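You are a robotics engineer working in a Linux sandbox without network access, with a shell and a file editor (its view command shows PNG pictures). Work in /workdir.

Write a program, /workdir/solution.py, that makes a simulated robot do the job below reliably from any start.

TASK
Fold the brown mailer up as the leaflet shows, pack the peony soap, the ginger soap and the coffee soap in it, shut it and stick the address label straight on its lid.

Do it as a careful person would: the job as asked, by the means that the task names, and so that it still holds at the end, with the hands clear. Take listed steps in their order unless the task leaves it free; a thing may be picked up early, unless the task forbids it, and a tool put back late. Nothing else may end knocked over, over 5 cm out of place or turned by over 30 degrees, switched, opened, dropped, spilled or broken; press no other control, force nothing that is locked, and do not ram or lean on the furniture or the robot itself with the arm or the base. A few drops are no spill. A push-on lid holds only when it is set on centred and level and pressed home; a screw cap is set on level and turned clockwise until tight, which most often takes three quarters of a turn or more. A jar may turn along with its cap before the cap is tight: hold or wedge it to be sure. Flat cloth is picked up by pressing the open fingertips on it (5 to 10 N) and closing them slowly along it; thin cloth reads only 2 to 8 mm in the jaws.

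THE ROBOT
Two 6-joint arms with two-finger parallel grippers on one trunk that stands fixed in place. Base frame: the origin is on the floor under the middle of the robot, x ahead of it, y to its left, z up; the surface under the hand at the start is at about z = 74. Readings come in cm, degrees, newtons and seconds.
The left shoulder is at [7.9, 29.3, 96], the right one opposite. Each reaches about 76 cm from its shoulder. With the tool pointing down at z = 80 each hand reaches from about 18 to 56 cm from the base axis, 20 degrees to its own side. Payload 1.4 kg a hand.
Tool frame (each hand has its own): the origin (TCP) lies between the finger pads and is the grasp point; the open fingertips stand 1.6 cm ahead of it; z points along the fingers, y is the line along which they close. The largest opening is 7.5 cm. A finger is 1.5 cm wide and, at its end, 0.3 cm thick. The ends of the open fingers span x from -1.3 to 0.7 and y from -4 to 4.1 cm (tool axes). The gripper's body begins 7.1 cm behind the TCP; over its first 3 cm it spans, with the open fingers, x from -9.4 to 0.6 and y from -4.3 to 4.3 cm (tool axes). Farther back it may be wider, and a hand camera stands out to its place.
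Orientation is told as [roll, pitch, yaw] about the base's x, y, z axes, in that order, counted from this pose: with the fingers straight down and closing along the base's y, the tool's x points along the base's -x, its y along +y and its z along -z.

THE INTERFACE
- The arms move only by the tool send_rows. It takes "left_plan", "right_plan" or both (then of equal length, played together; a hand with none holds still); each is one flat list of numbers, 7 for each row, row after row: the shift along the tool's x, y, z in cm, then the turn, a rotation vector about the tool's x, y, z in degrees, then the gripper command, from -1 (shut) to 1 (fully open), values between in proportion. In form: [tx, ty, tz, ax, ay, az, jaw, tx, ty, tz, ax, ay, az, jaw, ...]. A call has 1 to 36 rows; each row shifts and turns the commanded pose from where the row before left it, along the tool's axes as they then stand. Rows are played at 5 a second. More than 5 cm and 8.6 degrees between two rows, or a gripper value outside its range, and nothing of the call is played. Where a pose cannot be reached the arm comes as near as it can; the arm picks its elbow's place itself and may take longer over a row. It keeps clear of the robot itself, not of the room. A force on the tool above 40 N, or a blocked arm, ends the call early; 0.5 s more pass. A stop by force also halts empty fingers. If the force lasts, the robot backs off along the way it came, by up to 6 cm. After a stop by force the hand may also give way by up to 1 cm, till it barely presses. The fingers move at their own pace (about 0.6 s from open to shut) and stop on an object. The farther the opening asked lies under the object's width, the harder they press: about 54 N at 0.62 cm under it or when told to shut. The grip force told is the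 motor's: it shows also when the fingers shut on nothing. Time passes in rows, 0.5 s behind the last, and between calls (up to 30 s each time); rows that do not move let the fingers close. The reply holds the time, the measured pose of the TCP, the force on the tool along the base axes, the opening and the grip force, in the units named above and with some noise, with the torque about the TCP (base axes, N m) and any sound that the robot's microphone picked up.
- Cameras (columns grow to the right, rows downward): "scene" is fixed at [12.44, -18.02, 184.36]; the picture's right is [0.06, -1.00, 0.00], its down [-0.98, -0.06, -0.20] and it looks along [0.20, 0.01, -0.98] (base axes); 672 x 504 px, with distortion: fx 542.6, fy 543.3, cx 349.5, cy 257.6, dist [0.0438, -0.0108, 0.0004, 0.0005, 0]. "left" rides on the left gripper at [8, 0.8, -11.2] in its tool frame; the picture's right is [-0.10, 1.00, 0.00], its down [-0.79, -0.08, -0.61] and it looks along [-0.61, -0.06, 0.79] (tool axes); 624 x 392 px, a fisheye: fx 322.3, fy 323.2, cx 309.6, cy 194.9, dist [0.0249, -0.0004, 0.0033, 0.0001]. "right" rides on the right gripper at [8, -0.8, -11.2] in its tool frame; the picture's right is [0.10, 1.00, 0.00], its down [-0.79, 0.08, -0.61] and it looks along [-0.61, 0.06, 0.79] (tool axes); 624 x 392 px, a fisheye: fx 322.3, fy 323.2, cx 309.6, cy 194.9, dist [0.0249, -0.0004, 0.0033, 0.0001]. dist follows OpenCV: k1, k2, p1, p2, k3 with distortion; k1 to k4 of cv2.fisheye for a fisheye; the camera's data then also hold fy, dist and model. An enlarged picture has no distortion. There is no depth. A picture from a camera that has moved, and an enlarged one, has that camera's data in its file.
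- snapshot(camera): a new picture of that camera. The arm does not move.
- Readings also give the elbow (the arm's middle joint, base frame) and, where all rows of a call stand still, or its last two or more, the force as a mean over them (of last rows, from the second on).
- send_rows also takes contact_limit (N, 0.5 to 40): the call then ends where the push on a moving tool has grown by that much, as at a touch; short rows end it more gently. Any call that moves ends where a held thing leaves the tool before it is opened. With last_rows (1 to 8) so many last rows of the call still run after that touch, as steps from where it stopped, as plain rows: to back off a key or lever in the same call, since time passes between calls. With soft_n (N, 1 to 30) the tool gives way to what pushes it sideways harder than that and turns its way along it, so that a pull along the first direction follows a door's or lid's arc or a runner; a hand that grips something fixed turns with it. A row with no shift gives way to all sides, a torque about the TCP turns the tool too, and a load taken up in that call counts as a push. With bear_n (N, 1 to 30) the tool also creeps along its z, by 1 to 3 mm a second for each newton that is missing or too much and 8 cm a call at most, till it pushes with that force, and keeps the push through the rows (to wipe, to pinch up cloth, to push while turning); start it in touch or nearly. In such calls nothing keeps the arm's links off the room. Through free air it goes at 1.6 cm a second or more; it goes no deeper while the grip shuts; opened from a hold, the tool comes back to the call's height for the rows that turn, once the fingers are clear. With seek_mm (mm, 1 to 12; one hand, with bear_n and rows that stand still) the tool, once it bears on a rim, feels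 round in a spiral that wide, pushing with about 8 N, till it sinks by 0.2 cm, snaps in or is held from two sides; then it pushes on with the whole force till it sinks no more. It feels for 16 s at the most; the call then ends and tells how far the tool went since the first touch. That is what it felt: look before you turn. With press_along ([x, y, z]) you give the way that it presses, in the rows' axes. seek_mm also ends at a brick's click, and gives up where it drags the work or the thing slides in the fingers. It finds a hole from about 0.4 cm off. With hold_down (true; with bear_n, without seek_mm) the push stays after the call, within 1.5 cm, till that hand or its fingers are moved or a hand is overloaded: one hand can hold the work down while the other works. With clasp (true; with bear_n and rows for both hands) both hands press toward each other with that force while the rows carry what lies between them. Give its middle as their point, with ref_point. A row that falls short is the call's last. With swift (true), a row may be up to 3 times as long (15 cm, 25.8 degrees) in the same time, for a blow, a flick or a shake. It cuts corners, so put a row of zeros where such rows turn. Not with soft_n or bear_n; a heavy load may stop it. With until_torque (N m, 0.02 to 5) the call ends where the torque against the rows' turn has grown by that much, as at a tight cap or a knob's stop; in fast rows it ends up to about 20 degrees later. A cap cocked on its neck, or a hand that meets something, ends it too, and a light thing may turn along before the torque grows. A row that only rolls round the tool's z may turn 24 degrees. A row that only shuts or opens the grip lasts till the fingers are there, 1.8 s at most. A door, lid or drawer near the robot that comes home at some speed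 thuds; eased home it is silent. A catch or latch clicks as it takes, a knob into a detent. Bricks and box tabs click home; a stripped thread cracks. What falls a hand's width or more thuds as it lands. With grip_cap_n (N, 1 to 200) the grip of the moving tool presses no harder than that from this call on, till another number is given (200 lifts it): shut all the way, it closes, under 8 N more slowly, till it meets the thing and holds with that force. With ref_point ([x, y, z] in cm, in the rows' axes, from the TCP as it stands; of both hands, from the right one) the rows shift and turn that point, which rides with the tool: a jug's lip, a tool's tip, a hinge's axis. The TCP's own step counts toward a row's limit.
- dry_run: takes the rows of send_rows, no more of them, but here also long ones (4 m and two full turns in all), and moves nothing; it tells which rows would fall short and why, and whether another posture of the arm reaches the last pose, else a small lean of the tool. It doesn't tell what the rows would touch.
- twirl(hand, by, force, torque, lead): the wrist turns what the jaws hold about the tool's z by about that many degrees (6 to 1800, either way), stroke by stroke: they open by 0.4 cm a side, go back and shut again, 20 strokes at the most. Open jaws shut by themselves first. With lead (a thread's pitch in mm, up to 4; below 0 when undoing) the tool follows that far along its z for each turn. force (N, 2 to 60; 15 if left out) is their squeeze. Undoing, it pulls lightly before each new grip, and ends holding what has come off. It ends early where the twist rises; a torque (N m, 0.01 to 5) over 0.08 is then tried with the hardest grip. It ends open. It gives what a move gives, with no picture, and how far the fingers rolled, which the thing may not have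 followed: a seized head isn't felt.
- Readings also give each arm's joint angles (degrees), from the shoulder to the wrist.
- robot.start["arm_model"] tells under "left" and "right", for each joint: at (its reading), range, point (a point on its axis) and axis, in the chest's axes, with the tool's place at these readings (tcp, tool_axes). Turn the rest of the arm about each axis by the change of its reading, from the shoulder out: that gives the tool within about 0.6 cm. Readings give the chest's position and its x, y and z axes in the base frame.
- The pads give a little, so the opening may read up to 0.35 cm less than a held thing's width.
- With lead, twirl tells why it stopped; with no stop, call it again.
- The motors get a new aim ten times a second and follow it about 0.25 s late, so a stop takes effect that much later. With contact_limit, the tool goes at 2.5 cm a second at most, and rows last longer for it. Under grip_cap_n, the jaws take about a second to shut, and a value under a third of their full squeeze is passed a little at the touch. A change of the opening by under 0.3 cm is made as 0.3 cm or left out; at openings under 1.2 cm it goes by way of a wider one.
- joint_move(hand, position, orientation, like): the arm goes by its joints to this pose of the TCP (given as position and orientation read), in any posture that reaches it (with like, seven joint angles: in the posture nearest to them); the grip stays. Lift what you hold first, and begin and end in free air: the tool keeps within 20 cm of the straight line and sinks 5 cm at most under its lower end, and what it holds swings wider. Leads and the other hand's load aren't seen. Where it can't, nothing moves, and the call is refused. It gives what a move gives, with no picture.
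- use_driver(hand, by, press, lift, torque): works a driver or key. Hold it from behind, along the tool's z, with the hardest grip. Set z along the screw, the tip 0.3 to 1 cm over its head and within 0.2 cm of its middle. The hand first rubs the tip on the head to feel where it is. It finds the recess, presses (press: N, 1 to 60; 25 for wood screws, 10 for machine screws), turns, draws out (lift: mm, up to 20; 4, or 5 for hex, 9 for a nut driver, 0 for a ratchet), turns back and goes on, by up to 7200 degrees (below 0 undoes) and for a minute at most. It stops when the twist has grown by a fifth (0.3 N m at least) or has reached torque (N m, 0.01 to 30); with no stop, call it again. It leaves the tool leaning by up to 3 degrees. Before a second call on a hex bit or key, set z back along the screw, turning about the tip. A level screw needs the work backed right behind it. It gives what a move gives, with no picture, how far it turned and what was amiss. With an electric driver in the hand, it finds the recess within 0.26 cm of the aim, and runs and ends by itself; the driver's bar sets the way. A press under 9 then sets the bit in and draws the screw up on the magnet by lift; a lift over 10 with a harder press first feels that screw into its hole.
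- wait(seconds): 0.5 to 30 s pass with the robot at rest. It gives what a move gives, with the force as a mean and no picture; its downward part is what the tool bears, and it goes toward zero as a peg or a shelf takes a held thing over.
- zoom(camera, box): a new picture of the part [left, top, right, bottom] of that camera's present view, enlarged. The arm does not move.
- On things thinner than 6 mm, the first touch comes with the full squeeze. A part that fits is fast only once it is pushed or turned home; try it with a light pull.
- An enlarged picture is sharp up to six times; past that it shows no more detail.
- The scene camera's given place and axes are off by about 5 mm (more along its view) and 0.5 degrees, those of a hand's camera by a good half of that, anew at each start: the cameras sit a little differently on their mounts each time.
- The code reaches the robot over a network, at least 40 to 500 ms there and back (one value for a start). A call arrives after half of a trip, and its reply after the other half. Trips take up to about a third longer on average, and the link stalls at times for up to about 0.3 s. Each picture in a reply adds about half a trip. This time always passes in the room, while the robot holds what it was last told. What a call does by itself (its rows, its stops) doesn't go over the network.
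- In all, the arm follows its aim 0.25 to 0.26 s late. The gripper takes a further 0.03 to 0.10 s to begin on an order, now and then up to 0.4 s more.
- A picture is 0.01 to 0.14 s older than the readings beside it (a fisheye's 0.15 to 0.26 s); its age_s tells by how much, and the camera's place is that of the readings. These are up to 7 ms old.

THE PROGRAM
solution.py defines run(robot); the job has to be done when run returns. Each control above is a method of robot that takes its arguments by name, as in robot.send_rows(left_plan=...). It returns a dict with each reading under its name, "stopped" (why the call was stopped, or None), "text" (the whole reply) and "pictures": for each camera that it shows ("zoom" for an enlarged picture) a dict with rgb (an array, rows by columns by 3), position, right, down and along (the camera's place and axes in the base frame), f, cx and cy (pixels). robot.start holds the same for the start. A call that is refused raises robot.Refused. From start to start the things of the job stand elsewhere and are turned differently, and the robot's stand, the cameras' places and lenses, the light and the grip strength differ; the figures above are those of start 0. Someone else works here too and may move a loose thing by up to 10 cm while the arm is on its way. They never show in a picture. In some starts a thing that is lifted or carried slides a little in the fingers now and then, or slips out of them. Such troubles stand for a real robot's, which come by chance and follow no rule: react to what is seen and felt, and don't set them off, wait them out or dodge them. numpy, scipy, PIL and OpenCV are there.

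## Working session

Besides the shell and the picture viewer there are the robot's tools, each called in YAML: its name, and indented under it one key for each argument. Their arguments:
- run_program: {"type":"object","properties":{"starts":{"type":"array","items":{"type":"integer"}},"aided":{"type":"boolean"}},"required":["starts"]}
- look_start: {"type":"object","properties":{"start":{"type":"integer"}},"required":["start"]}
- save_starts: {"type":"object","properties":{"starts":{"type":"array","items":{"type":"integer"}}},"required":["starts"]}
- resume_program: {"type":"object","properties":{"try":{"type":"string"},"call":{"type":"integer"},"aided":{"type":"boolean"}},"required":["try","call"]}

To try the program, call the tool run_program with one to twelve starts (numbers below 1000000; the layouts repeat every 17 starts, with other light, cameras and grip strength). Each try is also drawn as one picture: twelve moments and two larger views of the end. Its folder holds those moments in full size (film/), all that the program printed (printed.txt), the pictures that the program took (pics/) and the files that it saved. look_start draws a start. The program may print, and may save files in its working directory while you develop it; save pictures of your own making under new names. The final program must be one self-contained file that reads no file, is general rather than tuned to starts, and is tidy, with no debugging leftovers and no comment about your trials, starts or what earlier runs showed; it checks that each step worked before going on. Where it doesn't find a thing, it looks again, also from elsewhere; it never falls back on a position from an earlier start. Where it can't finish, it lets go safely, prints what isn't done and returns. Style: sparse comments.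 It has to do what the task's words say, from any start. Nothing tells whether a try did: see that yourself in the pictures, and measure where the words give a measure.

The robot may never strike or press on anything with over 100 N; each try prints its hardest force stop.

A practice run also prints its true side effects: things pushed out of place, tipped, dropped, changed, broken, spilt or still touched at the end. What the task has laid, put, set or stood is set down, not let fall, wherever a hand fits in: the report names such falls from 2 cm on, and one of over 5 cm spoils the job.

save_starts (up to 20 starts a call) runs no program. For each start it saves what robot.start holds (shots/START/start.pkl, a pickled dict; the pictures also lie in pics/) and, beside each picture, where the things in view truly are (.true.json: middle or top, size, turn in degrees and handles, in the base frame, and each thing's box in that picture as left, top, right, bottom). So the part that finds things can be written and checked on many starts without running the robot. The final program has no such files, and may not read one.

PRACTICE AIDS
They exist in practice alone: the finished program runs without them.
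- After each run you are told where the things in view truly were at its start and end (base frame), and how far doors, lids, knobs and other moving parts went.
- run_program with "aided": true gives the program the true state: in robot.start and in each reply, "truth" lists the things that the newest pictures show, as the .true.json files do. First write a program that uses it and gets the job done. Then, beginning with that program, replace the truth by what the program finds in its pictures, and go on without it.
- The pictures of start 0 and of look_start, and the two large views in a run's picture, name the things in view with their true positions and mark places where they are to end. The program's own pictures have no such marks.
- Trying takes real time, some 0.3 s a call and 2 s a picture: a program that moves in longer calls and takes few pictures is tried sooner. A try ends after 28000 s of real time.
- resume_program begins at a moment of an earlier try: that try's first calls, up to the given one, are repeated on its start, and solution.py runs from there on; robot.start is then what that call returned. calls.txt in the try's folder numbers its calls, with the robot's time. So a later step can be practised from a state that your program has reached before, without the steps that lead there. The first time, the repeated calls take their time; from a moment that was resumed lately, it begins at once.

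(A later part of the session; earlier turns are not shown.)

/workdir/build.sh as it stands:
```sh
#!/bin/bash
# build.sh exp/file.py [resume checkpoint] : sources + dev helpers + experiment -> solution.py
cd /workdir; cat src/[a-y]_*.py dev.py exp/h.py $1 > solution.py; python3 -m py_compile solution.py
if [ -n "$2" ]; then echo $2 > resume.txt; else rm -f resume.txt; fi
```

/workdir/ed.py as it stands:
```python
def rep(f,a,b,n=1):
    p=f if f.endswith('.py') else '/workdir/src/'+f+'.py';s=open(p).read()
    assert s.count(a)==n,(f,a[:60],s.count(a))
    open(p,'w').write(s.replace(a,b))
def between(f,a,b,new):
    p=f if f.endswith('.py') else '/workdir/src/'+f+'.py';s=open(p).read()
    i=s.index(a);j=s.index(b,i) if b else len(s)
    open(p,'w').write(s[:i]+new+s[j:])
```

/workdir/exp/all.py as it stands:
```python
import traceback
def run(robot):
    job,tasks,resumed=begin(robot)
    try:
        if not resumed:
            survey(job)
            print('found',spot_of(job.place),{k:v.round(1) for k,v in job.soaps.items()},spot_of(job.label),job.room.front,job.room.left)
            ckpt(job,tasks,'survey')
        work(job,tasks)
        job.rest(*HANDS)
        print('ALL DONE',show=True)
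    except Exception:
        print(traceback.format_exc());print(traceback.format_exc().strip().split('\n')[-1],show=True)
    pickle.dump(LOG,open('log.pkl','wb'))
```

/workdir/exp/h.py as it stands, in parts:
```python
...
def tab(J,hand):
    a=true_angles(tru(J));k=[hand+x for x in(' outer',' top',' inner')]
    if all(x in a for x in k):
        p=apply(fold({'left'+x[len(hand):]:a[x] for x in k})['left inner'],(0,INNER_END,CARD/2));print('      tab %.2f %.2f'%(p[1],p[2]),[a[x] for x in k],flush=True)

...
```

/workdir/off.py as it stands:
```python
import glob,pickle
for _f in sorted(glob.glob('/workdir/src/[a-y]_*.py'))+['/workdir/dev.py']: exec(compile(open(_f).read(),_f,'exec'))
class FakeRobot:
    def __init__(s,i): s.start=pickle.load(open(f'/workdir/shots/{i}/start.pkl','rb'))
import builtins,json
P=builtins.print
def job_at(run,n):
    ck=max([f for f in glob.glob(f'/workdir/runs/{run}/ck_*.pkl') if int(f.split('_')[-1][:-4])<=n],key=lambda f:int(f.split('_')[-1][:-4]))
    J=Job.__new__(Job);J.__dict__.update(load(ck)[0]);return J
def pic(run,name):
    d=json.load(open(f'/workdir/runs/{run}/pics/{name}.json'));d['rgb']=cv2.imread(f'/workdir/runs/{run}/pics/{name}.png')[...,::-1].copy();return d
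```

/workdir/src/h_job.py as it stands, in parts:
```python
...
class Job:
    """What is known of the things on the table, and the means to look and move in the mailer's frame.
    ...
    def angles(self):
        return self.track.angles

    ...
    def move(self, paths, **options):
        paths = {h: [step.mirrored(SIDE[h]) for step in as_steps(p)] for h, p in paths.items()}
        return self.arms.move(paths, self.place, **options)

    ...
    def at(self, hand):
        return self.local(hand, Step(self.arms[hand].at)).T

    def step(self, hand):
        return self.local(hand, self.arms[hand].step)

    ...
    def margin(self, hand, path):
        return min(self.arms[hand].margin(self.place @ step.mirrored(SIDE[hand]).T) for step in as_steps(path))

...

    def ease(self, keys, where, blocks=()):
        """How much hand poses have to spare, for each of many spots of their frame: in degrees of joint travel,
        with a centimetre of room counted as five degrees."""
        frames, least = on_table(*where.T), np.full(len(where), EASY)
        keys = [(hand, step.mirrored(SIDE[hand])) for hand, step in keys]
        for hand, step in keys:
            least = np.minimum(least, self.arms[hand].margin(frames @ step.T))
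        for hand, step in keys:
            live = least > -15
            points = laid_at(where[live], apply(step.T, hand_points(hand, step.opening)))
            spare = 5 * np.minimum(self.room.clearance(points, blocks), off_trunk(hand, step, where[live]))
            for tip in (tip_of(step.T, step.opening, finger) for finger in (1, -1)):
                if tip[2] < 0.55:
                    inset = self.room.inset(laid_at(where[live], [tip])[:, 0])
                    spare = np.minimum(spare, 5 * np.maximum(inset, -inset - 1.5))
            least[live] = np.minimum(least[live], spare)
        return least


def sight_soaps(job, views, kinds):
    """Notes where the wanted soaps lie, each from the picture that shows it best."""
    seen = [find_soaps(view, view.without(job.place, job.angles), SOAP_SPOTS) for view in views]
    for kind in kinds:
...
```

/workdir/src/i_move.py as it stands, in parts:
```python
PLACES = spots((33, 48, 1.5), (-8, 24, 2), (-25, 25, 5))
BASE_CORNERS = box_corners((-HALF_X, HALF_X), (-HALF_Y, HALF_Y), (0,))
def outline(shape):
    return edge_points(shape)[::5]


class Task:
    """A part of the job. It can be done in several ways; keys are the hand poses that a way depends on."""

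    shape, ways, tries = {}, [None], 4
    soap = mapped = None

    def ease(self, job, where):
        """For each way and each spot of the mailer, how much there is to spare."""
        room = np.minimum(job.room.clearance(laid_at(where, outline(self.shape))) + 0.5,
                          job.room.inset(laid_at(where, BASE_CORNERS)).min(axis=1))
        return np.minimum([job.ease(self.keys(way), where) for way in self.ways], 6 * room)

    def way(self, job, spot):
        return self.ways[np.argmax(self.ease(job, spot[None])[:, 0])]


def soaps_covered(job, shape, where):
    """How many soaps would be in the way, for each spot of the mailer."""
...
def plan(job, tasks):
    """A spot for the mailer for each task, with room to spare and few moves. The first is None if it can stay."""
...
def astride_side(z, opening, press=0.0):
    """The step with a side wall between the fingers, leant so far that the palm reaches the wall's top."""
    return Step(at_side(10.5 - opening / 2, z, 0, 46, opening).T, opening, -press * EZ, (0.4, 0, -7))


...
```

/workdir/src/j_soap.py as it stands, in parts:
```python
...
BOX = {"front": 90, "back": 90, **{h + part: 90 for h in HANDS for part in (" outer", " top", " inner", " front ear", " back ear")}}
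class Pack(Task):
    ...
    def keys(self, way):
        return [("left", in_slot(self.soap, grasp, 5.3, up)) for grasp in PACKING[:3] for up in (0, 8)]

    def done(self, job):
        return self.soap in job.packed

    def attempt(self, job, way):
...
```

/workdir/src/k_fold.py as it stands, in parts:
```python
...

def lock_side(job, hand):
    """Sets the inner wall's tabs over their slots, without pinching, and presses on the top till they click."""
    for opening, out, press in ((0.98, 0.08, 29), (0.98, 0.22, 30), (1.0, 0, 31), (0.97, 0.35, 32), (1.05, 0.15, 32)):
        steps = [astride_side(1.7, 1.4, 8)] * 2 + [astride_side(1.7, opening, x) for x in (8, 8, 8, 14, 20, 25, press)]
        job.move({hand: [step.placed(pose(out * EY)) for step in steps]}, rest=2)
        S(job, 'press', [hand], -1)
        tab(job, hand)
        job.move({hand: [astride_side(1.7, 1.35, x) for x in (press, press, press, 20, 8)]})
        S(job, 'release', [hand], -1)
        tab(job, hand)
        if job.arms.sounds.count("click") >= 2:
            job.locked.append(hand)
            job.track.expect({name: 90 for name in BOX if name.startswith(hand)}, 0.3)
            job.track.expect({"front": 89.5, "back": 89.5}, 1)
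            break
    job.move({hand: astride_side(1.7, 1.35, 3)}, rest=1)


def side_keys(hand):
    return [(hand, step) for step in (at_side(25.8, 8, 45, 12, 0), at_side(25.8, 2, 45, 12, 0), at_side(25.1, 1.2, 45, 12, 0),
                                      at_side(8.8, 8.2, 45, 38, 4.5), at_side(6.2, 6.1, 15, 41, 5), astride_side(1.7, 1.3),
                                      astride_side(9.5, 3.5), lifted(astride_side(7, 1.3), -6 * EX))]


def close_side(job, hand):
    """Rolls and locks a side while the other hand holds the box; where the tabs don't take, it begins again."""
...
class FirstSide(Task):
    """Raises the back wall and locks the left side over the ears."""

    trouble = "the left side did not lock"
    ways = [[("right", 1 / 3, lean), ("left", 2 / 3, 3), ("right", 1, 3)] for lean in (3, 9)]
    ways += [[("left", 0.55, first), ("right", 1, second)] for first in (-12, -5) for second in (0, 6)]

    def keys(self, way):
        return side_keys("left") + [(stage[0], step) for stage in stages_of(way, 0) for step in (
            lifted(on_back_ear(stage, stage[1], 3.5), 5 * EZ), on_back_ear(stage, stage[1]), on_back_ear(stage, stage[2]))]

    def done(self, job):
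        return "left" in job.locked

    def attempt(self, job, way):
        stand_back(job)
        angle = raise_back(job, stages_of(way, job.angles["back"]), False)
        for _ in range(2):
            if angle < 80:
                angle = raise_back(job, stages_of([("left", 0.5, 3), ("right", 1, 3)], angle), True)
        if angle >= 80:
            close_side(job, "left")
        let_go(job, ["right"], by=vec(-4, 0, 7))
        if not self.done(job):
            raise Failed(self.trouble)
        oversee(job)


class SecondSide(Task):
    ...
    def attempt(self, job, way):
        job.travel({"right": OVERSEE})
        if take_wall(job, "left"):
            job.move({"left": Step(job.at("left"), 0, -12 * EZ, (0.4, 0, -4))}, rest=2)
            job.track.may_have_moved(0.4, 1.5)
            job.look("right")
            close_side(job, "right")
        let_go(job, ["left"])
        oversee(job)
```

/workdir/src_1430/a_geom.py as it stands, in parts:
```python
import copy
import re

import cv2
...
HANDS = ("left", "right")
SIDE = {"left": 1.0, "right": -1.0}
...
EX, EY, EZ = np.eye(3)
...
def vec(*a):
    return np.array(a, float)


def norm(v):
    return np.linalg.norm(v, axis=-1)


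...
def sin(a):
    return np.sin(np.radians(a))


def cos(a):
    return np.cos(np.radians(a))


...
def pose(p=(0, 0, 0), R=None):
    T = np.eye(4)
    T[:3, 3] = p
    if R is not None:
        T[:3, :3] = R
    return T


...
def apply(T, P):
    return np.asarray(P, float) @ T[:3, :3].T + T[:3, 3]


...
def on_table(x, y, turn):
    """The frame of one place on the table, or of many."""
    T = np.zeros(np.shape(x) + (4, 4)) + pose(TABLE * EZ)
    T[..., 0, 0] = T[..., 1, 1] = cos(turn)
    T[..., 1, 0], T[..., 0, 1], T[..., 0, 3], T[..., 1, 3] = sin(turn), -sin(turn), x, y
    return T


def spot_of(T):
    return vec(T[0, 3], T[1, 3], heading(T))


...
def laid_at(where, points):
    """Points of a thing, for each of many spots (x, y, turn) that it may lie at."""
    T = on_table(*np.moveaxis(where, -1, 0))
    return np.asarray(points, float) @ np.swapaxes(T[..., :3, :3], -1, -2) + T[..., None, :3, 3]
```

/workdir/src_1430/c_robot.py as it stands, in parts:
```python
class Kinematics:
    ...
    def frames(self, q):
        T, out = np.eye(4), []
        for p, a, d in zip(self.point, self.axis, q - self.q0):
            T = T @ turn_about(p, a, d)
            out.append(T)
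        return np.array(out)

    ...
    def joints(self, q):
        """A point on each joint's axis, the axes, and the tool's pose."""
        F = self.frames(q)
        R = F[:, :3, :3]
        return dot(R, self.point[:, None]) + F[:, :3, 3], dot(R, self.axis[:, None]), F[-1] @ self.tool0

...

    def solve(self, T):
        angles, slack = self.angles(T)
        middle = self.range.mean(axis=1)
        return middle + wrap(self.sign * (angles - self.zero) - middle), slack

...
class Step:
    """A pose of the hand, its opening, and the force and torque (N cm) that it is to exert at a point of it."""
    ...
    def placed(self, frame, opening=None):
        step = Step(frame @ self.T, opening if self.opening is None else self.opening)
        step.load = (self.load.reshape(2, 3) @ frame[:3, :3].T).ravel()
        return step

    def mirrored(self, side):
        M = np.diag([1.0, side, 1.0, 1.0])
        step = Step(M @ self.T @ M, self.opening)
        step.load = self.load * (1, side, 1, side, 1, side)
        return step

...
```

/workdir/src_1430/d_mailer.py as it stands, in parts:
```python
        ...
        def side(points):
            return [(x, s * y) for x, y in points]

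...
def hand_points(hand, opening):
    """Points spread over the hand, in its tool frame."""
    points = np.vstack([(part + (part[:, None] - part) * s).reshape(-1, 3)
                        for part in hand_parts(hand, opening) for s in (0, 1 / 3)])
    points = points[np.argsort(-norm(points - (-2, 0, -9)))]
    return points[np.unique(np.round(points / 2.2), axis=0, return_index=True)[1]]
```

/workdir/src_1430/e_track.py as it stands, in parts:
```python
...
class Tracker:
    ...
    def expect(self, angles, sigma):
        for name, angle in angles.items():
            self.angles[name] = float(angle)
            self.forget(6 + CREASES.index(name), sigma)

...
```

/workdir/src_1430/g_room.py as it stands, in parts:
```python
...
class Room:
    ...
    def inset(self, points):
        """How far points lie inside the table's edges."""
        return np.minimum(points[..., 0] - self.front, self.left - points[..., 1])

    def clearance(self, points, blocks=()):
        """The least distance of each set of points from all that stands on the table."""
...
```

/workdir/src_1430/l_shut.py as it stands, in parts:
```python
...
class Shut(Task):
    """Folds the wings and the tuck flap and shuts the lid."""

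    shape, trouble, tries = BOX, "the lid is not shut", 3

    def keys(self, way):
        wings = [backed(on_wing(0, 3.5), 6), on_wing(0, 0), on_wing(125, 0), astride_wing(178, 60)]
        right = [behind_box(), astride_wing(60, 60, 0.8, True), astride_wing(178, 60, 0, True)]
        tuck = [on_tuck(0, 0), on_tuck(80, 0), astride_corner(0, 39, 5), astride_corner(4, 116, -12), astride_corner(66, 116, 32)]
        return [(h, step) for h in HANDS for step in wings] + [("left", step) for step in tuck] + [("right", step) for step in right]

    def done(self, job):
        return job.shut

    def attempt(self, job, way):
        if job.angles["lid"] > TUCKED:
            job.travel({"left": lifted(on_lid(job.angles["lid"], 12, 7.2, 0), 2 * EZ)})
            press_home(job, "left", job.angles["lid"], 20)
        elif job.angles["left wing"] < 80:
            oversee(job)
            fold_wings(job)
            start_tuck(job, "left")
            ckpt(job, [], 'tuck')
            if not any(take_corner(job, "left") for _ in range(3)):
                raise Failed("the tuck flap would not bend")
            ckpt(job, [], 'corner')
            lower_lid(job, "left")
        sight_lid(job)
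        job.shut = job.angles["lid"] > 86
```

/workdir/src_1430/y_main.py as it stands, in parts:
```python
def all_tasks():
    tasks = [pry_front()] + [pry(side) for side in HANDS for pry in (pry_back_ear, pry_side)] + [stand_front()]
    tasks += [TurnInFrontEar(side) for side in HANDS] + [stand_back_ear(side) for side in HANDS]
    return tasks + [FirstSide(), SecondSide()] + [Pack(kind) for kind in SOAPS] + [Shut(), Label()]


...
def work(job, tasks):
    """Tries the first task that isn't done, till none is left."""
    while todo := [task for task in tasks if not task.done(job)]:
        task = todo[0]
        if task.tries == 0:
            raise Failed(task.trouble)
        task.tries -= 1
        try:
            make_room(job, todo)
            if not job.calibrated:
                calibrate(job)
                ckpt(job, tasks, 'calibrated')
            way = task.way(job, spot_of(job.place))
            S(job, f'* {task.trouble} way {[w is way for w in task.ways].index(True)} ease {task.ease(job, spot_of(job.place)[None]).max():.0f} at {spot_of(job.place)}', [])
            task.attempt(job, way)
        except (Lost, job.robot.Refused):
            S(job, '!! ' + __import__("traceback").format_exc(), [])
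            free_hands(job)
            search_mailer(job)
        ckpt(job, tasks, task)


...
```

```bash
cd /workdir && cat > /tmp/e.py <<'E'
exec(open('/workdir/ed.py').read())
rep('c_robot','''    def solve(self, T):''','''    def limb(self, T):
        """For each of many tool poses: four points along the forearm, then three from the wrist to the hand."""
        yaw, upper, bend = self.angles(T)[0].T[:3]
        link = [np.column_stack([cos(yaw) * cos(a), sin(yaw) * cos(a), sin(a)]) for a in (0 * upper, upper, upper + bend)]
        elbow = vec(*self.point[0, :2], self.shoulder[1]) + self.shoulder[0] * link[0] + self.length[0] * link[1]
        hand = [T[:, :3, :3] @ (self.wrist_in_tool + z * EZ) + T[:, :3, 3] for z in (0, 4.6)]
        return np.stack([elbow + s * self.length[1] * link[2] for s in np.linspace(0, 1, 5)] + hand, axis=1)

    def solve(self, T):''')
rep('h_job','''            least[live] = np.minimum(least[live], spare)
''','''            least[live] = np.minimum(least[live], spare)
        live = least > -15
        limbs = [[self.arms[h].kin.limb(frames[live] @ step.T) for hand, step in keys if hand == h] for h in HANDS]
        for left, right in itertools.product(*limbs):
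            apart = norm(left[:, :, None] - right[:, None])
            least[live] = np.minimum(least[live], 5 * (np.minimum(apart[:, :4].min(axis=(1, 2)), apart[..., :4].min(axis=(1, 2))) - 17))
''')
rep('a_geom','import copy\n','import copy\nimport itertools\n')
rep('i_move','''    def way(self, job, spot):
        return self.ways[np.argmax(self.ease(job, spot[None])[:, 0])]
''','''    def way(self, job, spot):
        """The easiest way; those that were tried in vain count less."""
        tried = [sum(way is other for other in self.tried) for way in self.ways]
        return self.ways[np.argmax(self.ease(job, spot[None])[:, 0] - 2.5 * np.array(tried))]
''')
rep('i_move','''    shape, ways, tries = {}, [None], 4
''','''    shape, ways, tries, tried = {}, [None], 4, ()
''')
rep('y_main','''            task.attempt(job, way)
''','''            task.tried += (way,)
            task.attempt(job, way)
''')
between('k_fold','def lock_side(','def side_keys(','''def press_top(job, hand, opening=1.0, out=0.35, press=32):
    """Sets the inner wall's tabs over their slots, without pinching, and presses on the top of the side."""
    steps = [astride_side(1.7, 1.4, 8)] * 2 + [astride_side(1.7, opening, x) for x in (8, 8, 8, 14, 20, 25, press)]
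    job.move({hand: [step.placed(pose(out * EY)) for step in steps]}, rest=2)
    S(job, 'press', [hand], -1)
    tab(job, hand)
    job.move({hand: [astride_side(1.7, 1.35, x) for x in (press, press, press, 20, 8)]})
    S(job, 'release', [hand], -1)


def lock_side(job, hand):
    """Presses on the top of a side till its tabs click."""
    for manner in ((0.98, 0.3, 30), (0.98, 0.1, 30), (0.97, 0.45, 32), (1.0, 0.2, 32), (1.05, 0, 32)):
        press_top(job, hand, *manner)
        if job.arms.sounds.count("click") >= 2:
            job.locked.append(hand)
            job.track.expect({name: 90 for name in BOX if name.startswith(hand)}, 0.3)
            job.track.expect({"front": 89.5, "back": 89.5}, 1)
            break
    job.move({hand: astride_side(1.7, 1.35, 3)}, rest=1)


''')
rep('k_fold','''            close_side(job, "right")
        let_go''','''            close_side(job, "right")
            job.move({"left": [Step(job.at("left"), 0), astride_side(2.6, 1.4), astride_side(2.0, 1.4, 3)]}, speed=5)
            press_top(job, "left")
            job.move({"left": astride_side(1.7, 1.35, 3)}, rest=1)
        let_go''')
E
python3 /tmp/e.py; cat > /tmp/t.py <<'E'
exec(open('/workdir/off.py').read())
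import time
class Stop(Exception): pass
def S(J,tag,*a): P(tag)
def take_soap(job,kind,grasp): P('take',kind,grasp);raise Stop
def carry_box(job,route): P('carry',route[-1]); job.track.place=on_table(*route[-1])
slide_blank=carry_box
Job.rest=lambda *a:None
for run,n in (('089_start14',141),('089_start14',64),('089_start7',54),('089_start8',54),('089_start12',66)):
    J=job_at(run,n)
    k=J.arms['left'].kin;T=J.arms['left'].read
    if n==141: P(k.limb(T[None]),k.joints(k.solve(T)[0])[0])
    T=[t for t in all_tasks() if not t.done(J)]
    P(run,n,T[0].trouble,spot_of(J.place));t=time.time()
    places,moving=plan(J,T);P(time.time()-t,moving)
    P(' '.join(f'{t.trouble[4:16]}{p.round().astype(int)}{t.ease(J,p[None]).max():.0f}|' for t,p in zip(T,places)))
E
python3 /tmp/t.py
```

```text
[[[ 18.02  14.47 115.64]
  [ 21.64   9.79 113.45]
  [ 25.27   5.12 111.27]
  [ 28.89   0.44 109.08]
  [ 32.51  -4.23 106.9 ]
  [ 34.42  -6.7  100.19]
  [ 36.42  -7.55  96.13]]] [[  5.99  30.01  91.92]
 [  7.22  28.43  96.01]
 [ 18.02  14.46 115.64]
 [ 32.5   -4.24 106.9 ]
 [ 36.61  -9.53 101.86]
 [ 35.95  -7.35  97.07]]
089_start14 141 the front would not stand up [ 48.04  12.77 -23.99]
7.634868383407593 True
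front would [46 14  0]14| left front e[46 14  0]13| right front [46 14  0]14| left back ea[ 45  10 -20]4| right back e[ 45  10 -20]8| left side di[ 42  10 -10]-1| right side d[46 24  5]5| peony soap i[46 24  5]14| ginger soap [46 24  5]14| coffee soap [46 24  5]14| lid is not s[39 12 -5]-15| label is not[42  8  0]10|
089_start14 64 the left back ear flap would not lift [46.05  9.47 24.1 ]
9.492902517318726 True
left back ea[44 18  0]14| left inner f[44 18  0]14| right back e[44 18  0]14| right inner [44 18  0]12| front would [44 18  0]14| left front e[44 18  0]11| right front [44 18  0]13| left back ea[ 45  10 -20]4| right back e[ 45  10 -20]8| left side di[ 42  10 -10]-1| right side d[46 24  5]5| peony soap i[46 24  5]14| ginger soap [46 24  5]14| coffee soap [46 24  5]14| lid is not s[ 44   0 -10]-15| label is not[42  8  0]10|
089_start7 54 the front flap would not lift [41.36  1.34  4.39]
10.485655784606934 True
front flap w[ 42   8 -10]14| left back ea[ 42   8 -10]14| left inner f[ 42   8 -10]14| right back e[ 42   8 -10]14| right inner [ 42   8 -10]14| front would [ 42   8 -10]14| left front e[ 42   8 -10]13| right front [ 42   8 -10]14| left back ea[ 42   8 -10]14| right back e[ 42   8 -10]14| left side di[ 42   8 -10]11| right side d[42 14 -5]14| peony soap i[39 -2 10]14| ginger soap [39 -2 10]14| coffee soap [39 -2 10]14| lid is not s[39 -2 10]-15| label is not[39 -2 10]14|
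089_start8 54 the right back ear flap would not lift [38.49  6.46 -9.5 ]
8.318825721740723 False
right back e[38  6 -9]14| right inner [38  6 -9]14| front would [38  6 -9]13| left front e[38  6 -9]14| right front [ 42   8 -10]14| left back ea[ 42   8 -10]14| right back e[ 42   8 -10]14| left side di[ 42   8 -10]11| right side d[ 44  14 -20]13| peony soap i[38  6 -9]14| ginger soap [38  6 -9]14| coffee soap [38  6 -9]14| lid is not s[38  6 -9]-15| label is not[38  6 -9]14|
089_start12 66 the front flap would not lift [ 37.52   0.97 -17.61]
10.023326396942139 False
front flap w[ 38   1 -18]14| left back ea[40  0  0]14| left inner f[40  0  0]14| right back e[40  0  0]14| right inner [40  0  0]12| front would [40  0  0]14| left front e[40  0  0]14| right front [40  0  0]14| left back ea[40  0  0]14| right back e[40  0  0]14| left side di[40  0  0]14| right side d[40 10  5]13| peony soap i[40  0  5]14| ginger soap [40  0  5]14| coffee soap [40  0  5]14| lid is not s[40  0  5]-15| label is not[40  0  5]14|
```

```bash
cd /workdir && cat > /tmp/e.py <<'E'
exec(open('/workdir/ed.py').read())
rep('h_job','''    def ease(self, keys, where, blocks=()):
        """How much hand poses have to spare, for each of many spots of their frame: in degrees of joint travel,
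        with a centimetre of room counted as five degrees."""''','''    def ease(self, keys, where, blocks=(), together=False):
        """How much hand poses have to spare, for each of many spots of their frame: in degrees of joint travel,
        with a centimetre of room counted as five degrees. Together, any two of them keep the forearms apart."""''')
rep('h_job','''for hand, step in keys if hand == h] for h in HANDS]''','''for hand, step in keys if hand == h and together] for h in HANDS]''')
rep('i_move','''job.ease(self.keys(way), where) for way''','''job.ease(self.keys(way), where, together=self.together) for way''')
rep('i_move','''    shape, ways, tries, tried = {}, [None], 4, ()
''','''    shape, ways, tries, tried, together = {}, [None], 4, (), True
''')
rep('l_shut','''    shape, trouble, tries = BOX, "the lid is not shut", 3''','''    shape, trouble, tries, together = BOX, "the lid is not shut", 3, False''')
E
python3 /tmp/e.py; cat > /tmp/t.py <<'E'
exec(open('/workdir/off.py').read())
J=job_at('089_start14',141)
T=all_tasks()
def why(t,spot):
    w=np.array([spot],float);e=t.ease(J,w)[:,0];way=t.ways[e.argmax()]
    P(t.trouble,spot,e.round(0),'outline',J.room.clearance(laid_at(w,outline(t.shape))).round(1),'base',J.room.inset(laid_at(w,BASE_CORNERS)).min().round(1))
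    for h,st in t.keys(way):
        s=st.mirrored(SIDE[h]);F=on_table(*spot)
        pts=laid_at(w,apply(s.T,hand_points(h,s.opening)));q=J.arms[h].kin.solve(F@s.T)[0]-J.arms[h].error[:6];r=J.arms[h].kin.range
        m=J.arms[h].margin((F@s.T)[None])[0];c=J.room.clearance(pts)[0]
        if min(m,5*c)<8: P('   ',h,st.T[:3,3].round(),'margin',m.round(),'joint',np.minimum(q-r[:,0],r[:,1]-q).argmin(),'clear',c.round(1))
first=[t for t in T if isinstance(t,FirstSide)][0]
for s in ((42,10,-10),(42,14,-10),(42,16,0),(44,18,-20),(42,20,10)): why(first,s)
why(T[8],(45,10,-20));why(T[8],(44,18,0));why(T[11],(46.5,24,5))
P(J.room.front,J.room.left,spot_of(J.label))
places,moving=plan(J,[t for t in T if not t.done(J)])
P(' '.join(f'{t.trouble[4:16]}{p.round().astype(int)}{t.ease(J,p[None]).max():.0f}|' for t,p in zip([t for t in T if not t.done(J)],places)))
E
python3 /tmp/t.py
```

```text
the left side did not lock (42, 10, -10) [-18.  -1. -54. -54. -26. -26.] outline [0.1] base -0.2
    right [ 9. 10.  9.] margin 1.0 joint 3 clear 9.0
    right [ 6. 10. 11.] margin 1.0 joint 3 clear 9.0
the left side did not lock (42, 14, -10) [-40. -21. -46. -46. -34. -19.] outline [2.9] base -0.2
    left [ 0. 27.  9.] margin -0.0 joint 3 clear 9.0
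    left [ 9. 10.  9.] margin -19.0 joint 3 clear 9.0
    left [ 9. 10.  4.] margin -11.0 joint 3 clear 9.0
    right [ 6. 10. 11.] margin -17.0 joint 3 clear 9.0
    right [ 6. 10.  6.] margin -6.0 joint 3 clear 9.0
the left side did not lock (42, 16, 0) [-78. -57. -71. -51. -71. -51.] outline [3.8] base 1.6
    left [ 9. 10.  9.] margin -26.0 joint 3 clear 9.0
    left [ 9. 10.  4.] margin -19.0 joint 3 clear 9.0
    right [ 6. 10. 11.] margin -51.0 joint 3 clear 9.0
    right [ 6. 10.  6.] margin -41.0 joint 3 clear 9.0
the left side did not lock (44, 18, -20) [-83. -83. -83. -83. -83. -83.] outline [7.5] base 0.3
    left [ 0. 27.  9.] margin -83.0 joint 3 clear 9.0
    left [ 0. 27.  3.] margin -80.0 joint 3 clear 9.0
    left [ 0. 26.  2.] margin -75.0 joint 3 clear 9.0
    right [ 9. 10.  9.] margin -51.0 joint 3 clear 9.0
    right [ 9. 10.  4.] margin -43.0 joint 3 clear 9.0
    left [ 7. 10. 10.] margin -0.0 joint 3 clear 9.0
    right [ 6. 10. 11.] margin -38.0 joint 3 clear 9.0
    right [ 6. 10.  6.] margin -28.0 joint 3 clear 9.0
the left side did not lock (42, 20, 10) [-129. -106. -120.  -98. -120.  -98.] outline [7.5] base -0.2
    left [ 9. 10.  9.] margin -9.0 joint 3 clear 9.0
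    left [ 9. 10.  4.] margin 2.0 joint 3 clear 9.0
    right [ 6. 10. 11.] margin -98.0 joint 3 clear 9.0
    right [ 6. 10.  6.] margin -89.0 joint 3 clear 9.0
the left back ear would not stand up (45, 10, -20) [-9. -3. -9. -0. -9.  4.] outline [1.1] base 1.3
the left back ear would not stand up (44, 18, 0) [-75. -48. -75. -48. -75. -48.] outline [5.6] base 3.6
    right [1. 6. 2.] margin -36.0 joint 2 clear 9.0
    right [ 1.  6. 10.] margin -48.0 joint 3 clear 9.0
the right side did not lock (46.5, 24, 5) [5.] outline [9.] base 5.2
    right [ 0. 27.  3.] margin 51.0 joint 4 clear 1.1
34.5 46.5 [ 43.55 -19.04 -32.95]
front would [46 14  0]14| left front e[46 14  0]13| right front [46 14  0]14| left back ea[ 45  10 -20]4| right back e[ 45  10 -20]8| left side di[ 42  10 -10]-1| right side d[46 24  5]5| peony soap i[46 24  5]14| ginger soap [46 24  5]14| coffee soap [46 24  5]14| lid is not s[42  6 -5]-4| label is not[42  8  0]10|
```

```bash
cd /workdir && cat > /tmp/e.py <<'E'
exec(open('/workdir/ed.py').read())
rep('i_move','''    soap = mapped = None
''','''    soap = mapped = None
    overhang = 0.0
''')
rep('i_move','''job.room.inset(laid_at(where, BASE_CORNERS)).min(axis=1))
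        return''','''job.room.inset(laid_at(where, BASE_CORNERS)).min(axis=1) + self.overhang)
        return''')
rep('k_fold','''    trouble = "the left side did not lock"
''','''    trouble, overhang = "the left side did not lock", 2.0
''')
E
python3 /tmp/e.py; cat >> /tmp/t.py <<'E'
t=T[-2];e=t.ease(J,PLACES)[0]
for i in np.argsort(-e)[:4]: why(t,PLACES[i])
why(t,(43.5,6,0));why(t,(43.5,0,0));why(t,(43.5,2,-10))
E
python3 /tmp/t.py | tail -42
```

```text
the left side did not lock (42, 20, 10) [-129. -106. -120.  -98. -120.  -98.] outline [7.5] base -0.2
    left [ 9. 10.  9.] margin -9.0 joint 3 clear 9.0
    left [ 9. 10.  4.] margin 2.0 joint 3 clear 9.0
    right [ 6. 10. 11.] margin -98.0 joint 3 clear 9.0
    right [ 6. 10.  6.] margin -89.0 joint 3 clear 9.0
the left back ear would not stand up (45, 10, -20) [-9. -3. -9. -0. -9.  4.] outline [1.1] base 1.3
the left back ear would not stand up (44, 18, 0) [-75. -48. -75. -48. -75. -48.] outline [5.6] base 3.6
    right [1. 6. 2.] margin -36.0 joint 2 clear 9.0
    right [ 1.  6. 10.] margin -48.0 joint 3 clear 9.0
the right side did not lock (46.5, 24, 5) [5.] outline [9.] base 5.2
    right [ 0. 27.  3.] margin 51.0 joint 4 clear 1.1
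34.5 46.5 [ 43.55 -19.04 -32.95]
front would [46 14  0]14| left front e[46 14  0]13| right front [46 14  0]14| left back ea[ 45  10 -20]4| right back e[ 45  10 -20]8| left side di[ 42   8 -15]3| right side d[46 24  5]5| peony soap i[46 24  5]14| ginger soap [46 24  5]14| coffee soap [46 24  5]14| lid is not s[42  6 -5]-4| label is not[42  8  0]10|
the lid is not shut [42.  6. -5.] [-4.] outline [5.5] base 0.7
    left [ 6. 18. 18.] margin 2.0 joint 3 clear 9.0
    right [9. 2. 5.] margin -4.0 joint 2 clear 0.9
    right [ 6.  8. 14.] margin -4.0 joint 5 clear 2.7
the lid is not shut [42.  4. -5.] [-4.] outline [3.8] base 0.7
    left [ 6. 18. 18.] margin 7.0 joint 3 clear 9.0
    right [9. 2. 5.] margin 2.0 joint 3 clear -0.8
    right [ 6.  8. 14.] margin 0.0 joint 5 clear 2.7
the lid is not shut [40.5  4.   0. ] [-5.] outline [4.1] base 0.1
    right [9. 2. 5.] margin -5.0 joint 3 clear 0.2
    right [ 6.  8. 14.] margin 7.0 joint 5 clear 2.7
the lid is not shut [40.5  6.  -5. ] [-5.] outline [5.] base -0.8
    left [ 6. 18. 18.] margin 5.0 joint 3 clear 9.0
    right [9. 2. 5.] margin 11.0 joint 3 clear 0.1
    right [ 6. 14. 14.] margin 8.0 joint 5 clear 2.7
    right [ 6.  8. 14.] margin -4.0 joint 5 clear 2.7
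the lid is not shut (43.5, 6, 0) [-40.] outline [7.3] base 3.1
    right [9. 2. 5.] margin -40.0 joint 2 clear 3.6
    right [ 6.  8. 14.] margin 5.0 joint 5 clear 2.7
the lid is not shut (43.5, 0, 0) [-26.] outline [1.4] base 3.1
    right [ 6. 18. 18.] margin 21.0 joint 3 clear 1.2
    right [9. 2. 5.] margin -26.0 joint 3 clear -0.7
the lid is not shut (43.5, 2, -10) [-12.] outline [2.1] base 1.3
    left [ 6. 18. 18.] margin -8.0 joint 3 clear 9.0
    right [ 6. 18. 18.] margin 37.0 joint 4 clear 1.5
    left [ 6.  1. 22.] margin 5.0 joint 3 clear 9.0
    left [ 4.  2. 18.] margin -8.0 joint 3 clear 9.0
    right [9. 2. 5.] margin 13.0 joint 3 clear -2.3
    right [ 6.  8. 14.] margin -3.0 joint 5 clear 2.7
```

```bash
cd /workdir && ./build.sh exp/all.py
```

```text
(no output)
```

run_program:
  starts: [14,9,10,11]
  aided: true

```text
start 14: the program ran to its end; ended at 837 s after 413 calls; force stops 0; side effects: parcel right front ear is still touched; picture: runs/091_start14/film.png
truly, at the start (base frame, cm): brown mailer middle [46.9, 9.3, 74.1], turned -67.0 degrees; peony soap middle [70.5, 37.5, 75.0], turned 160.0 degrees; brown mailer inside top [47.3, 9.5, 74.3], turned -67.0 degrees; ginger soap middle [57.1, 38.4, 75.0], turned 2.0 degrees; coffee soap middle [46.6, 37.9, 75.0], turned -8.0 degrees; address label middle [43.8, -19.2, 81.6], turned -123.0 degrees; brown mailer left inner wall middle [38.3, 29.2, 74.1], turned to 0.0 degrees (shut 90.0, open 0.0); brown mailer left front ear middle [33.3, 17.7, 74.1], turned to -0.0 degrees (shut 90.0, open 0.0); brown mailer left wall top middle [39.7, 25.8, 74.1], turned to 0.0 degrees (shut 90.0, open 0.0); brown mailer front wall middle [38.4, 5.6, 74.1], turned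 to 0.0 degrees (shut 90.0, open 0.0); brown mailer left outer wall middle [41.2, 22.4, 74.1], turned to -0.0 degrees (shut 90.0, open 0.0); brown mailer right front ear middle [43.7, -6.4, 74.1], turned to -0.0 degrees (shut 90.0, open 0.0); brown mailer left back ear middle [50.1, 25.0, 74.1], turned to 0.0 degrees (shut 90.0, open 0.0); brown mailer right outer wall middle [52.6, -3.7, 74.1], turned to -0.0 degrees (shut 90.0, open 0.0); label feeder middle [48.3, -22.1, 77.7], turned -123.0 degrees; brown mailer right wall top middle [54.1, -7.2, 74.1], turned to 0.0 degrees (shut 90.0, open 0.0)
truly, at the end (base frame, cm): brown mailer middle [37.9, 10.8, 75.6], turned -90.0 degrees; peony soap middle [75.2, 33.2, 75.0], turned 165.0 degrees; brown mailer inside top [38.3, 10.8, 75.6], turned -90.0 degrees; ginger soap middle [58.6, 45.4, 75.0], turned -24.0 degrees; coffee soap middle [54.3, 42.3, 75.0], turned -24.0 degrees; address label middle [43.8, -19.2, 81.6], turned -123.0 degrees; brown mailer right front ear middle [34.9, 0.3, 80.1], turned to 90.2 degrees (shut 90.0, open 0.0); brown mailer right outer wall middle [37.9, -3.4, 75.6], turned to 0.0 degrees (shut 90.0, open 0.0); brown mailer right wall top middle [37.9, -7.2, 75.6], turned to 0.7 degrees (shut 90.0, open 0.0); brown mailer right inner wall middle [38.3, -10.6, 76.9], turned to 23.2 degrees (shut 90.0, open 0.0); brown mailer left back ear middle [46.2, 22.6, 77.2], turned to 59.8 degrees (shut 90.0, open 0.0); brown mailer left inner wall middle [38.4, 31.8, 77.5], turned to 35.1 degrees (shut 90.0, open 0.0); brown mailer right back ear middle [46.2, -0.5, 77.4], turned to 71.0 degrees (shut 90.0, open 0.0); brown mailer left wall top middle [37.9, 28.8, 75.6], turned to 0.4 degrees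 (shut 90.0, open 0.0); brown mailer front wall middle [32.3, 10.8, 80.3], turned to 78.2 degrees (shut 90.0, open 0.0); brown mailer left outer wall middle [37.9, 25.1, 75.6], turned to 0.0 degrees (shut 90.0, open 0.0)
truly, parts that move: brown mailer left inner wall turns from 90 (shut) to 0 (open) degrees: 0 at the start, 0 to 85.2 on the way, 35.1 at the end; brown mailer left front ear turns from 90 (shut) to 0 (open) degrees: -0 at the start, -71.7 to 172 on the way, 88 at the end; brown mailer left wall top turns from 90 (shut) to 0 (open) degrees: 0 at the start, -0.8 to 3.6 on the way, 0.4 at the end; brown mailer front wall turns from 90 (shut) to 0 (open) degrees: 0 at the start, 0 to 158.1 on the way, 78.2 at the end; brown mailer left outer wall turns from 90 (shut) to 0 (open) degrees: -0 at the start, -0.1 to 1.8 on the way, 0 at the end; brown mailer right front ear turns from 90 (shut) to 0 (open) degrees: -0 at the start, -71.7 to 172 on the way, 90.2 at the end; brown mailer left back ear turns from 90 (shut) to 0 (open) degrees: 0 at the start, 0 to 131.5 on the way, 59.8 at the end; brown mailer right outer wall turns from 90 (shut) to 0 (open) degrees: -0 at the start, -0.1 to 1.5 on the way, 0 at the end
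<run_path>.Failed: the left side did not lock

start 9: the program ran to its end; ended at 1004 s after 439 calls; force stops 0; side effects: none; picture: runs/091_start9/film.png
truly, at the start (base frame, cm): brown mailer middle [30.9, 1.0, 74.1], turned -87.0 degrees; peony soap middle [27.5, 32.4, 75.0], turned -133.0 degrees; brown mailer inside top [31.3, 1.0, 74.3], turned -87.0 degrees; ginger soap middle [39.4, 35.6, 75.0], turned -137.0 degrees; coffee soap middle [51.0, 26.0, 75.0], turned 31.0 degrees; address label middle [43.1, -24.7, 81.6], turned -127.0 degrees; brown mailer left inner wall middle [29.8, 22.7, 74.1], turned to 0.0 degrees (shut 90.0, open 0.0); brown mailer front wall middle [21.6, 0.6, 74.1], turned to -0.0 degrees (shut 90.0, open 0.0); brown mailer left wall top middle [30.0, 19.0, 74.1], turned to 0.0 degrees (shut 90.0, open 0.0); brown mailer right front ear middle [22.3, -12.5, 74.1], turned to -0.0 degrees (shut 90.0, open 0.0); brown mailer right outer wall middle [31.5, -13.2, 74.1], turned to -0.0 degrees (shut 90.0, open 0.0); brown mailer left outer wall middle [30.2, 15.3, 74.1], turned to -0.0 degrees (shut 90.0, open 0.0); brown mailer back wall middle [40.2, 1.5, 74.1], turned to -0.0 degrees (shut 90.0, open 0.0); brown mailer right wall top middle [31.7, -16.9, 74.1], turned to 0.0 degrees (shut 90.0, open 0.0); brown mailer left front ear middle [21.1, 13.7, 74.1], turned to -0.0 degrees (shut 90.0, open 0.0); brown mailer left back ear middle [39.4, 14.6, 74.1], turned to 0.0 degrees (shut 90.0, open 0.0)
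truly, at the end (base frame, cm): address label middle [40.3, -1.0, 80.9], turned -86.0 degrees; foot bung middle [29.0, -45.5, 75.7], turned -90.0 degrees; foot bung middle [38.5, -45.5, 75.7], turned -90.0 degrees; label feeder middle [47.4, -27.9, 77.7], turned -127.0 degrees; mould pipe middle [29.0, -55.0, 79.5], turned 0.0 degrees; mould pipe middle [38.5, -55.0, 79.5], turned 0.0 degrees; foot bung middle [48.0, -45.5, 75.7], turned -90.0 degrees; brown mailer right wall top middle [40.2, -10.9, 81.0], turned to 87.0 degrees (shut 90.0, open 0.0); brown mailer left wall top middle [39.3, 10.2, 81.0], turned to 83.3 degrees (shut 90.0, open 0.0); brown mailer right front ear middle [36.9, -11.0, 77.4], turned to 89.5 degrees (shut 90.0, open 0.0); brown mailer right outer wall middle [40.2, -11.2, 77.6], turned to 89.6 degrees (shut 90.0, open 0.0); mould pipe middle [48.0, -55.0, 79.5], turned 0.0 degrees; brown mailer left outer wall middle [39.2, 10.5, 77.6], turned to 89.6 degrees (shut 90.0, open 0.0); brown mailer right inner wall middle [40.2, -10.5, 77.6], turned to 92.4 degrees (shut 90.0, open 0.0); brown mailer left inner wall middle [39.3, 9.8, 77.7], turned to 96.0 degrees (shut 90.0, open 0.0); brown mailer right lid wing middle [40.3, -9.5, 78.2], turned to 102.7 degrees (shut 90.0, open 0.0)
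truly, parts that move: brown mailer left inner wall turns from 90 (shut) to 0 (open) degrees: 0 at the start, -0.1 to 121.8 on the way, 96 at the end; brown mailer front wall turns from 90 (shut) to 0 (open) degrees: -0 at the start, -0 to 161.6 on the way, 89.5 at the end; brown mailer left wall top turns from 90 (shut) to 0 (open) degrees: 0 at the start, -0.6 to 91.7 on the way, 83.3 at the end; brown mailer right front ear turns from 90 (shut) to 0 (open) degrees: -0 at the start, -78.4 to 172 on the way, 89.5 at the end; brown mailer right outer wall turns from 90 (shut) to 0 (open) degrees: -0 at the start, -0.1 to 90.4 on the way, 89.6 at the end; brown mailer left outer wall turns from 90 (shut) to 0 (open) degrees: -0 at the start, -0.1 to 90.5 on the way, 89.6 at the end; brown mailer back wall turns from 90 (shut) to 0 (open) degrees: -0 at the start, -0.1 to 91.1 on the way, 90.8 at the end; brown mailer right wall top turns from 90 (shut) to 0 (open) degrees: 0 at the start, -0.5 to 89.8 on the way, 87 at the end
ALL DONE

start 10: the program ran to its end; ended at 859 s after 414 calls; force stops 0; side effects: none; picture: runs/091_start10/film.png
truly, at the start (base frame, cm): brown mailer middle [37.3, -3.3, 74.1], turned -107.0 degrees; peony soap middle [35.1, 31.4, 75.0], turned -165.0 degrees; brown mailer inside top [37.7, -3.4, 74.3], turned -107.0 degrees; ginger soap middle [59.8, 26.1, 75.0], turned -124.0 degrees; coffee soap middle [49.0, 29.2, 75.0], turned -1.0 degrees; address label middle [38.6, -40.0, 81.6], turned -86.0 degrees; brown mailer right outer wall middle [33.2, -16.9, 74.1], turned to -0.0 degrees (shut 90.0, open 0.0); brown mailer front wall middle [28.4, -0.6, 74.1], turned to 0.0 degrees (shut 90.0, open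 0.0); brown mailer right front ear middle [24.7, -13.2, 74.1], turned to -0.0 degrees (shut 90.0, open 0.0); brown mailer right wall top middle [32.1, -20.5, 74.1], turned to 0.0 degrees (shut 90.0, open 0.0); brown mailer back wall middle [46.2, -6.0, 74.1], turned to -0.0 degrees (shut 90.0, open 0.0); brown mailer right back ear middle [42.3, -18.5, 74.1], turned to 0.0 degrees (shut 90.0, open 0.0); brown mailer right inner wall middle [31.0, -24.0, 74.1], turned to 0.0 degrees (shut 90.0, open 0.0); brown mailer left front ear middle [32.3, 11.9, 74.1], turned to -0.0 degrees (shut 90.0, open 0.0); brown mailer left outer wall middle [41.4, 10.3, 74.1], turned to -0.0 degrees (shut 90.0, open 0.0); brown mailer right lid wing middle [51.4, -20.3, 74.1], turned to 0.0 degrees (shut 90.0, open 0.0)
truly, at the end (base frame, cm): address label middle [39.3, -2.8, 80.9], turned -91.0 degrees; label feeder middle [43.8, -39.7, 77.7], turned -86.0 degrees; foot bung middle [34.0, -50.5, 75.7], turned -90.0 degrees; brown mailer right wall top middle [38.2, -12.1, 81.0], turned to 88.5 degrees (shut 90.0, open 0.0); foot bung middle [43.5, -50.5, 75.7], turned -90.0 degrees; brown mailer right outer wall middle [38.2, -12.5, 77.6], turned to 89.6 degrees (shut 90.0, open 0.0); brown mailer right lid wing middle [38.5, -10.8, 78.2], turned to 102.6 degrees (shut 90.0, open 0.0); brown mailer left wall top middle [40.2, 8.8, 81.0], turned to 87.3 degrees (shut 90.0, open 0.0); mould pipe middle [34.0, -60.0, 79.5], turned 0.0 degrees; brown mailer left outer wall middle [40.2, 9.1, 77.6], turned to 89.6 degrees (shut 90.0, open 0.0); mould pipe middle [43.5, -60.0, 79.5], turned 0.0 degrees; brown mailer left inner wall middle [40.2, 8.4, 77.6], turned to 92.1 degrees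 (shut 90.0, open 0.0); foot bung middle [53.0, -50.5, 75.7], turned -90.0 degrees; mould pipe middle [53.0, -60.0, 79.5], turned 0.0 degrees; brown mailer lid middle [39.3, -1.7, 80.7], turned to 91.5 degrees (shut 90.0, open 0.0); leaflet middle [68.1, -41.7, 87.3], turned -90.0 degrees
truly, parts that move: brown mailer right outer wall turns from 90 (shut) to 0 (open) degrees: -0 at the start, -0.1 to 90.4 on the way, 89.6 at the end; brown mailer front wall turns from 90 (shut) to 0 (open) degrees: 0 at the start, 0 to 162.1 on the way, 89.4 at the end; brown mailer right front ear turns from 90 (shut) to 0 (open) degrees: -0 at the start, -78.9 to 172 on the way, 89.5 at the end; brown mailer right wall top turns from 90 (shut) to 0 (open) degrees: 0 at the start, -0.7 to 91 on the way, 88.5 at the end; brown mailer back wall turns from 90 (shut) to 0 (open) degrees: -0 at the start, -0.2 to 91.1 on the way, 90.8 at the end; brown mailer right back ear turns from 90 (shut) to 0 (open) degrees: 0 at the start, 0 to 172 on the way, 89.5 at the end; brown mailer right inner wall turns from 90 (shut) to 0 (open) degrees: 0 at the start, 0 to 124.3 on the way, 90.9 at the end; brown mailer left front ear turns from 90 (shut) to 0 (open) degrees: -0 at the start, -78.9 to 172 on the way, 89.5 at the end
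ALL DONE

start 11: the program ran to its end; ended at 942 s after 403 calls; force stops 0; side effects: none; picture: runs/091_start11/film.png
truly, at the start (base frame, cm): brown mailer middle [41.2, 9.8, 74.1], turned -70.0 degrees; peony soap middle [31.4, 40.9, 75.0], turned 93.0 degrees; brown mailer inside top [41.6, 10.0, 74.3], turned -70.0 degrees; ginger soap middle [40.7, 41.7, 75.0], turned -159.0 degrees; coffee soap middle [52.2, 36.3, 75.0], turned 139.0 degrees; address label middle [36.9, -25.9, 81.6], turned -107.0 degrees; foot bung middle [34.0, -40.5, 75.7], turned -90.0 degrees; mould pipe middle [34.0, -50.0, 79.5], turned 0.0 degrees; label feeder middle [41.9, -27.5, 77.7], turned -107.0 degrees; foot bung middle [43.5, -40.5, 75.7], turned -90.0 degrees; mould pipe middle [43.5, -50.0, 79.5], turned 0.0 degrees; brown mailer left inner wall middle [33.7, 30.1, 74.1], turned to 0.0 degrees (shut 90.0, open 0.0); brown mailer left wall top middle [34.9, 26.7, 74.1], turned to 0.0 degrees (shut 90.0, open 0.0); brown mailer left outer wall middle [36.3, 23.2, 74.1], turned to -0.0 degrees (shut 90.0, open 0.0); foot bung middle [53.0, -40.5, 75.7], turned -90.0 degrees; mould pipe middle [53.0, -50.0, 79.5], turned 0.0 degrees
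truly, at the end (base frame, cm): address label middle [36.5, 0.5, 80.9], turned -91.0 degrees; foot bung middle [34.0, -40.5, 75.7], turned -90.0 degrees; label feeder middle [41.9, -27.5, 77.7], turned -107.0 degrees; mould pipe middle [34.0, -50.0, 79.5], turned 0.0 degrees; foot bung middle [43.5, -40.5, 75.7], turned -90.0 degrees; mould pipe middle [43.5, -50.0, 79.5], turned 0.0 degrees; brown mailer left wall top middle [36.6, 12.2, 81.0], turned to 89.6 degrees (shut 90.0, open 0.0); brown mailer left outer wall middle [36.6, 12.6, 77.6], turned to 89.6 degrees (shut 90.0, open 0.0); foot bung middle [53.0, -40.5, 75.7], turned -90.0 degrees; brown mailer right wall top middle [36.4, -8.8, 81.0], turned to 88.2 degrees (shut 90.0, open 0.0); brown mailer left inner wall middle [36.6, 11.8, 77.6], turned to 89.8 degrees (shut 90.0, open 0.0); mould pipe middle [53.0, -50.0, 79.5], turned 0.0 degrees; brown mailer right outer wall middle [36.4, -9.1, 77.6], turned to 89.6 degrees (shut 90.0, open 0.0); brown mailer right lid wing middle [36.5, -7.4, 78.2], turned to 103.1 degrees (shut 90.0, open 0.0); brown mailer lid middle [36.6, 1.7, 80.7], turned to 91.5 degrees (shut 90.0, open 0.0); pull knob middle [31.5, -65.0, 75.1], turned 0.0 degrees
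truly, parts that move: brown mailer left inner wall turns from 90 (shut) to 0 (open) degrees: 0 at the start, 0 to 121.6 on the way, 89.8 at the end; brown mailer left wall top turns from 90 (shut) to 0 (open) degrees: 0 at the start, -0.5 to 92.5 on the way, 89.6 at the end; brown mailer left outer wall turns from 90 (shut) to 0 (open) degrees: -0 at the start, -0.1 to 90.9 on the way, 89.6 at the end; brown mailer left front ear turns from 90 (shut) to 0 (open) degrees: -0 at the start, -78.8 to 172 on the way, 89.5 at the end; brown mailer front wall turns from 90 (shut) to 0 (open) degrees: 0 at the start, 0 to 161.7 on the way, 89.4 at the end; brown mailer right front ear turns from 90 (shut) to 0 (open) degrees: -0 at the start, -78.8 to 172 on the way, 89.6 at the end; brown mailer left back ear turns from 90 (shut) to 0 (open) degrees: 0 at the start, 0 to 172 on the way, 89.5 at the end; brown mailer back wall turns from 90 (shut) to 0 (open) degrees: -0 at the start, -0.1 to 91.1 on the way, 90.8 at the end
ALL DONE
```

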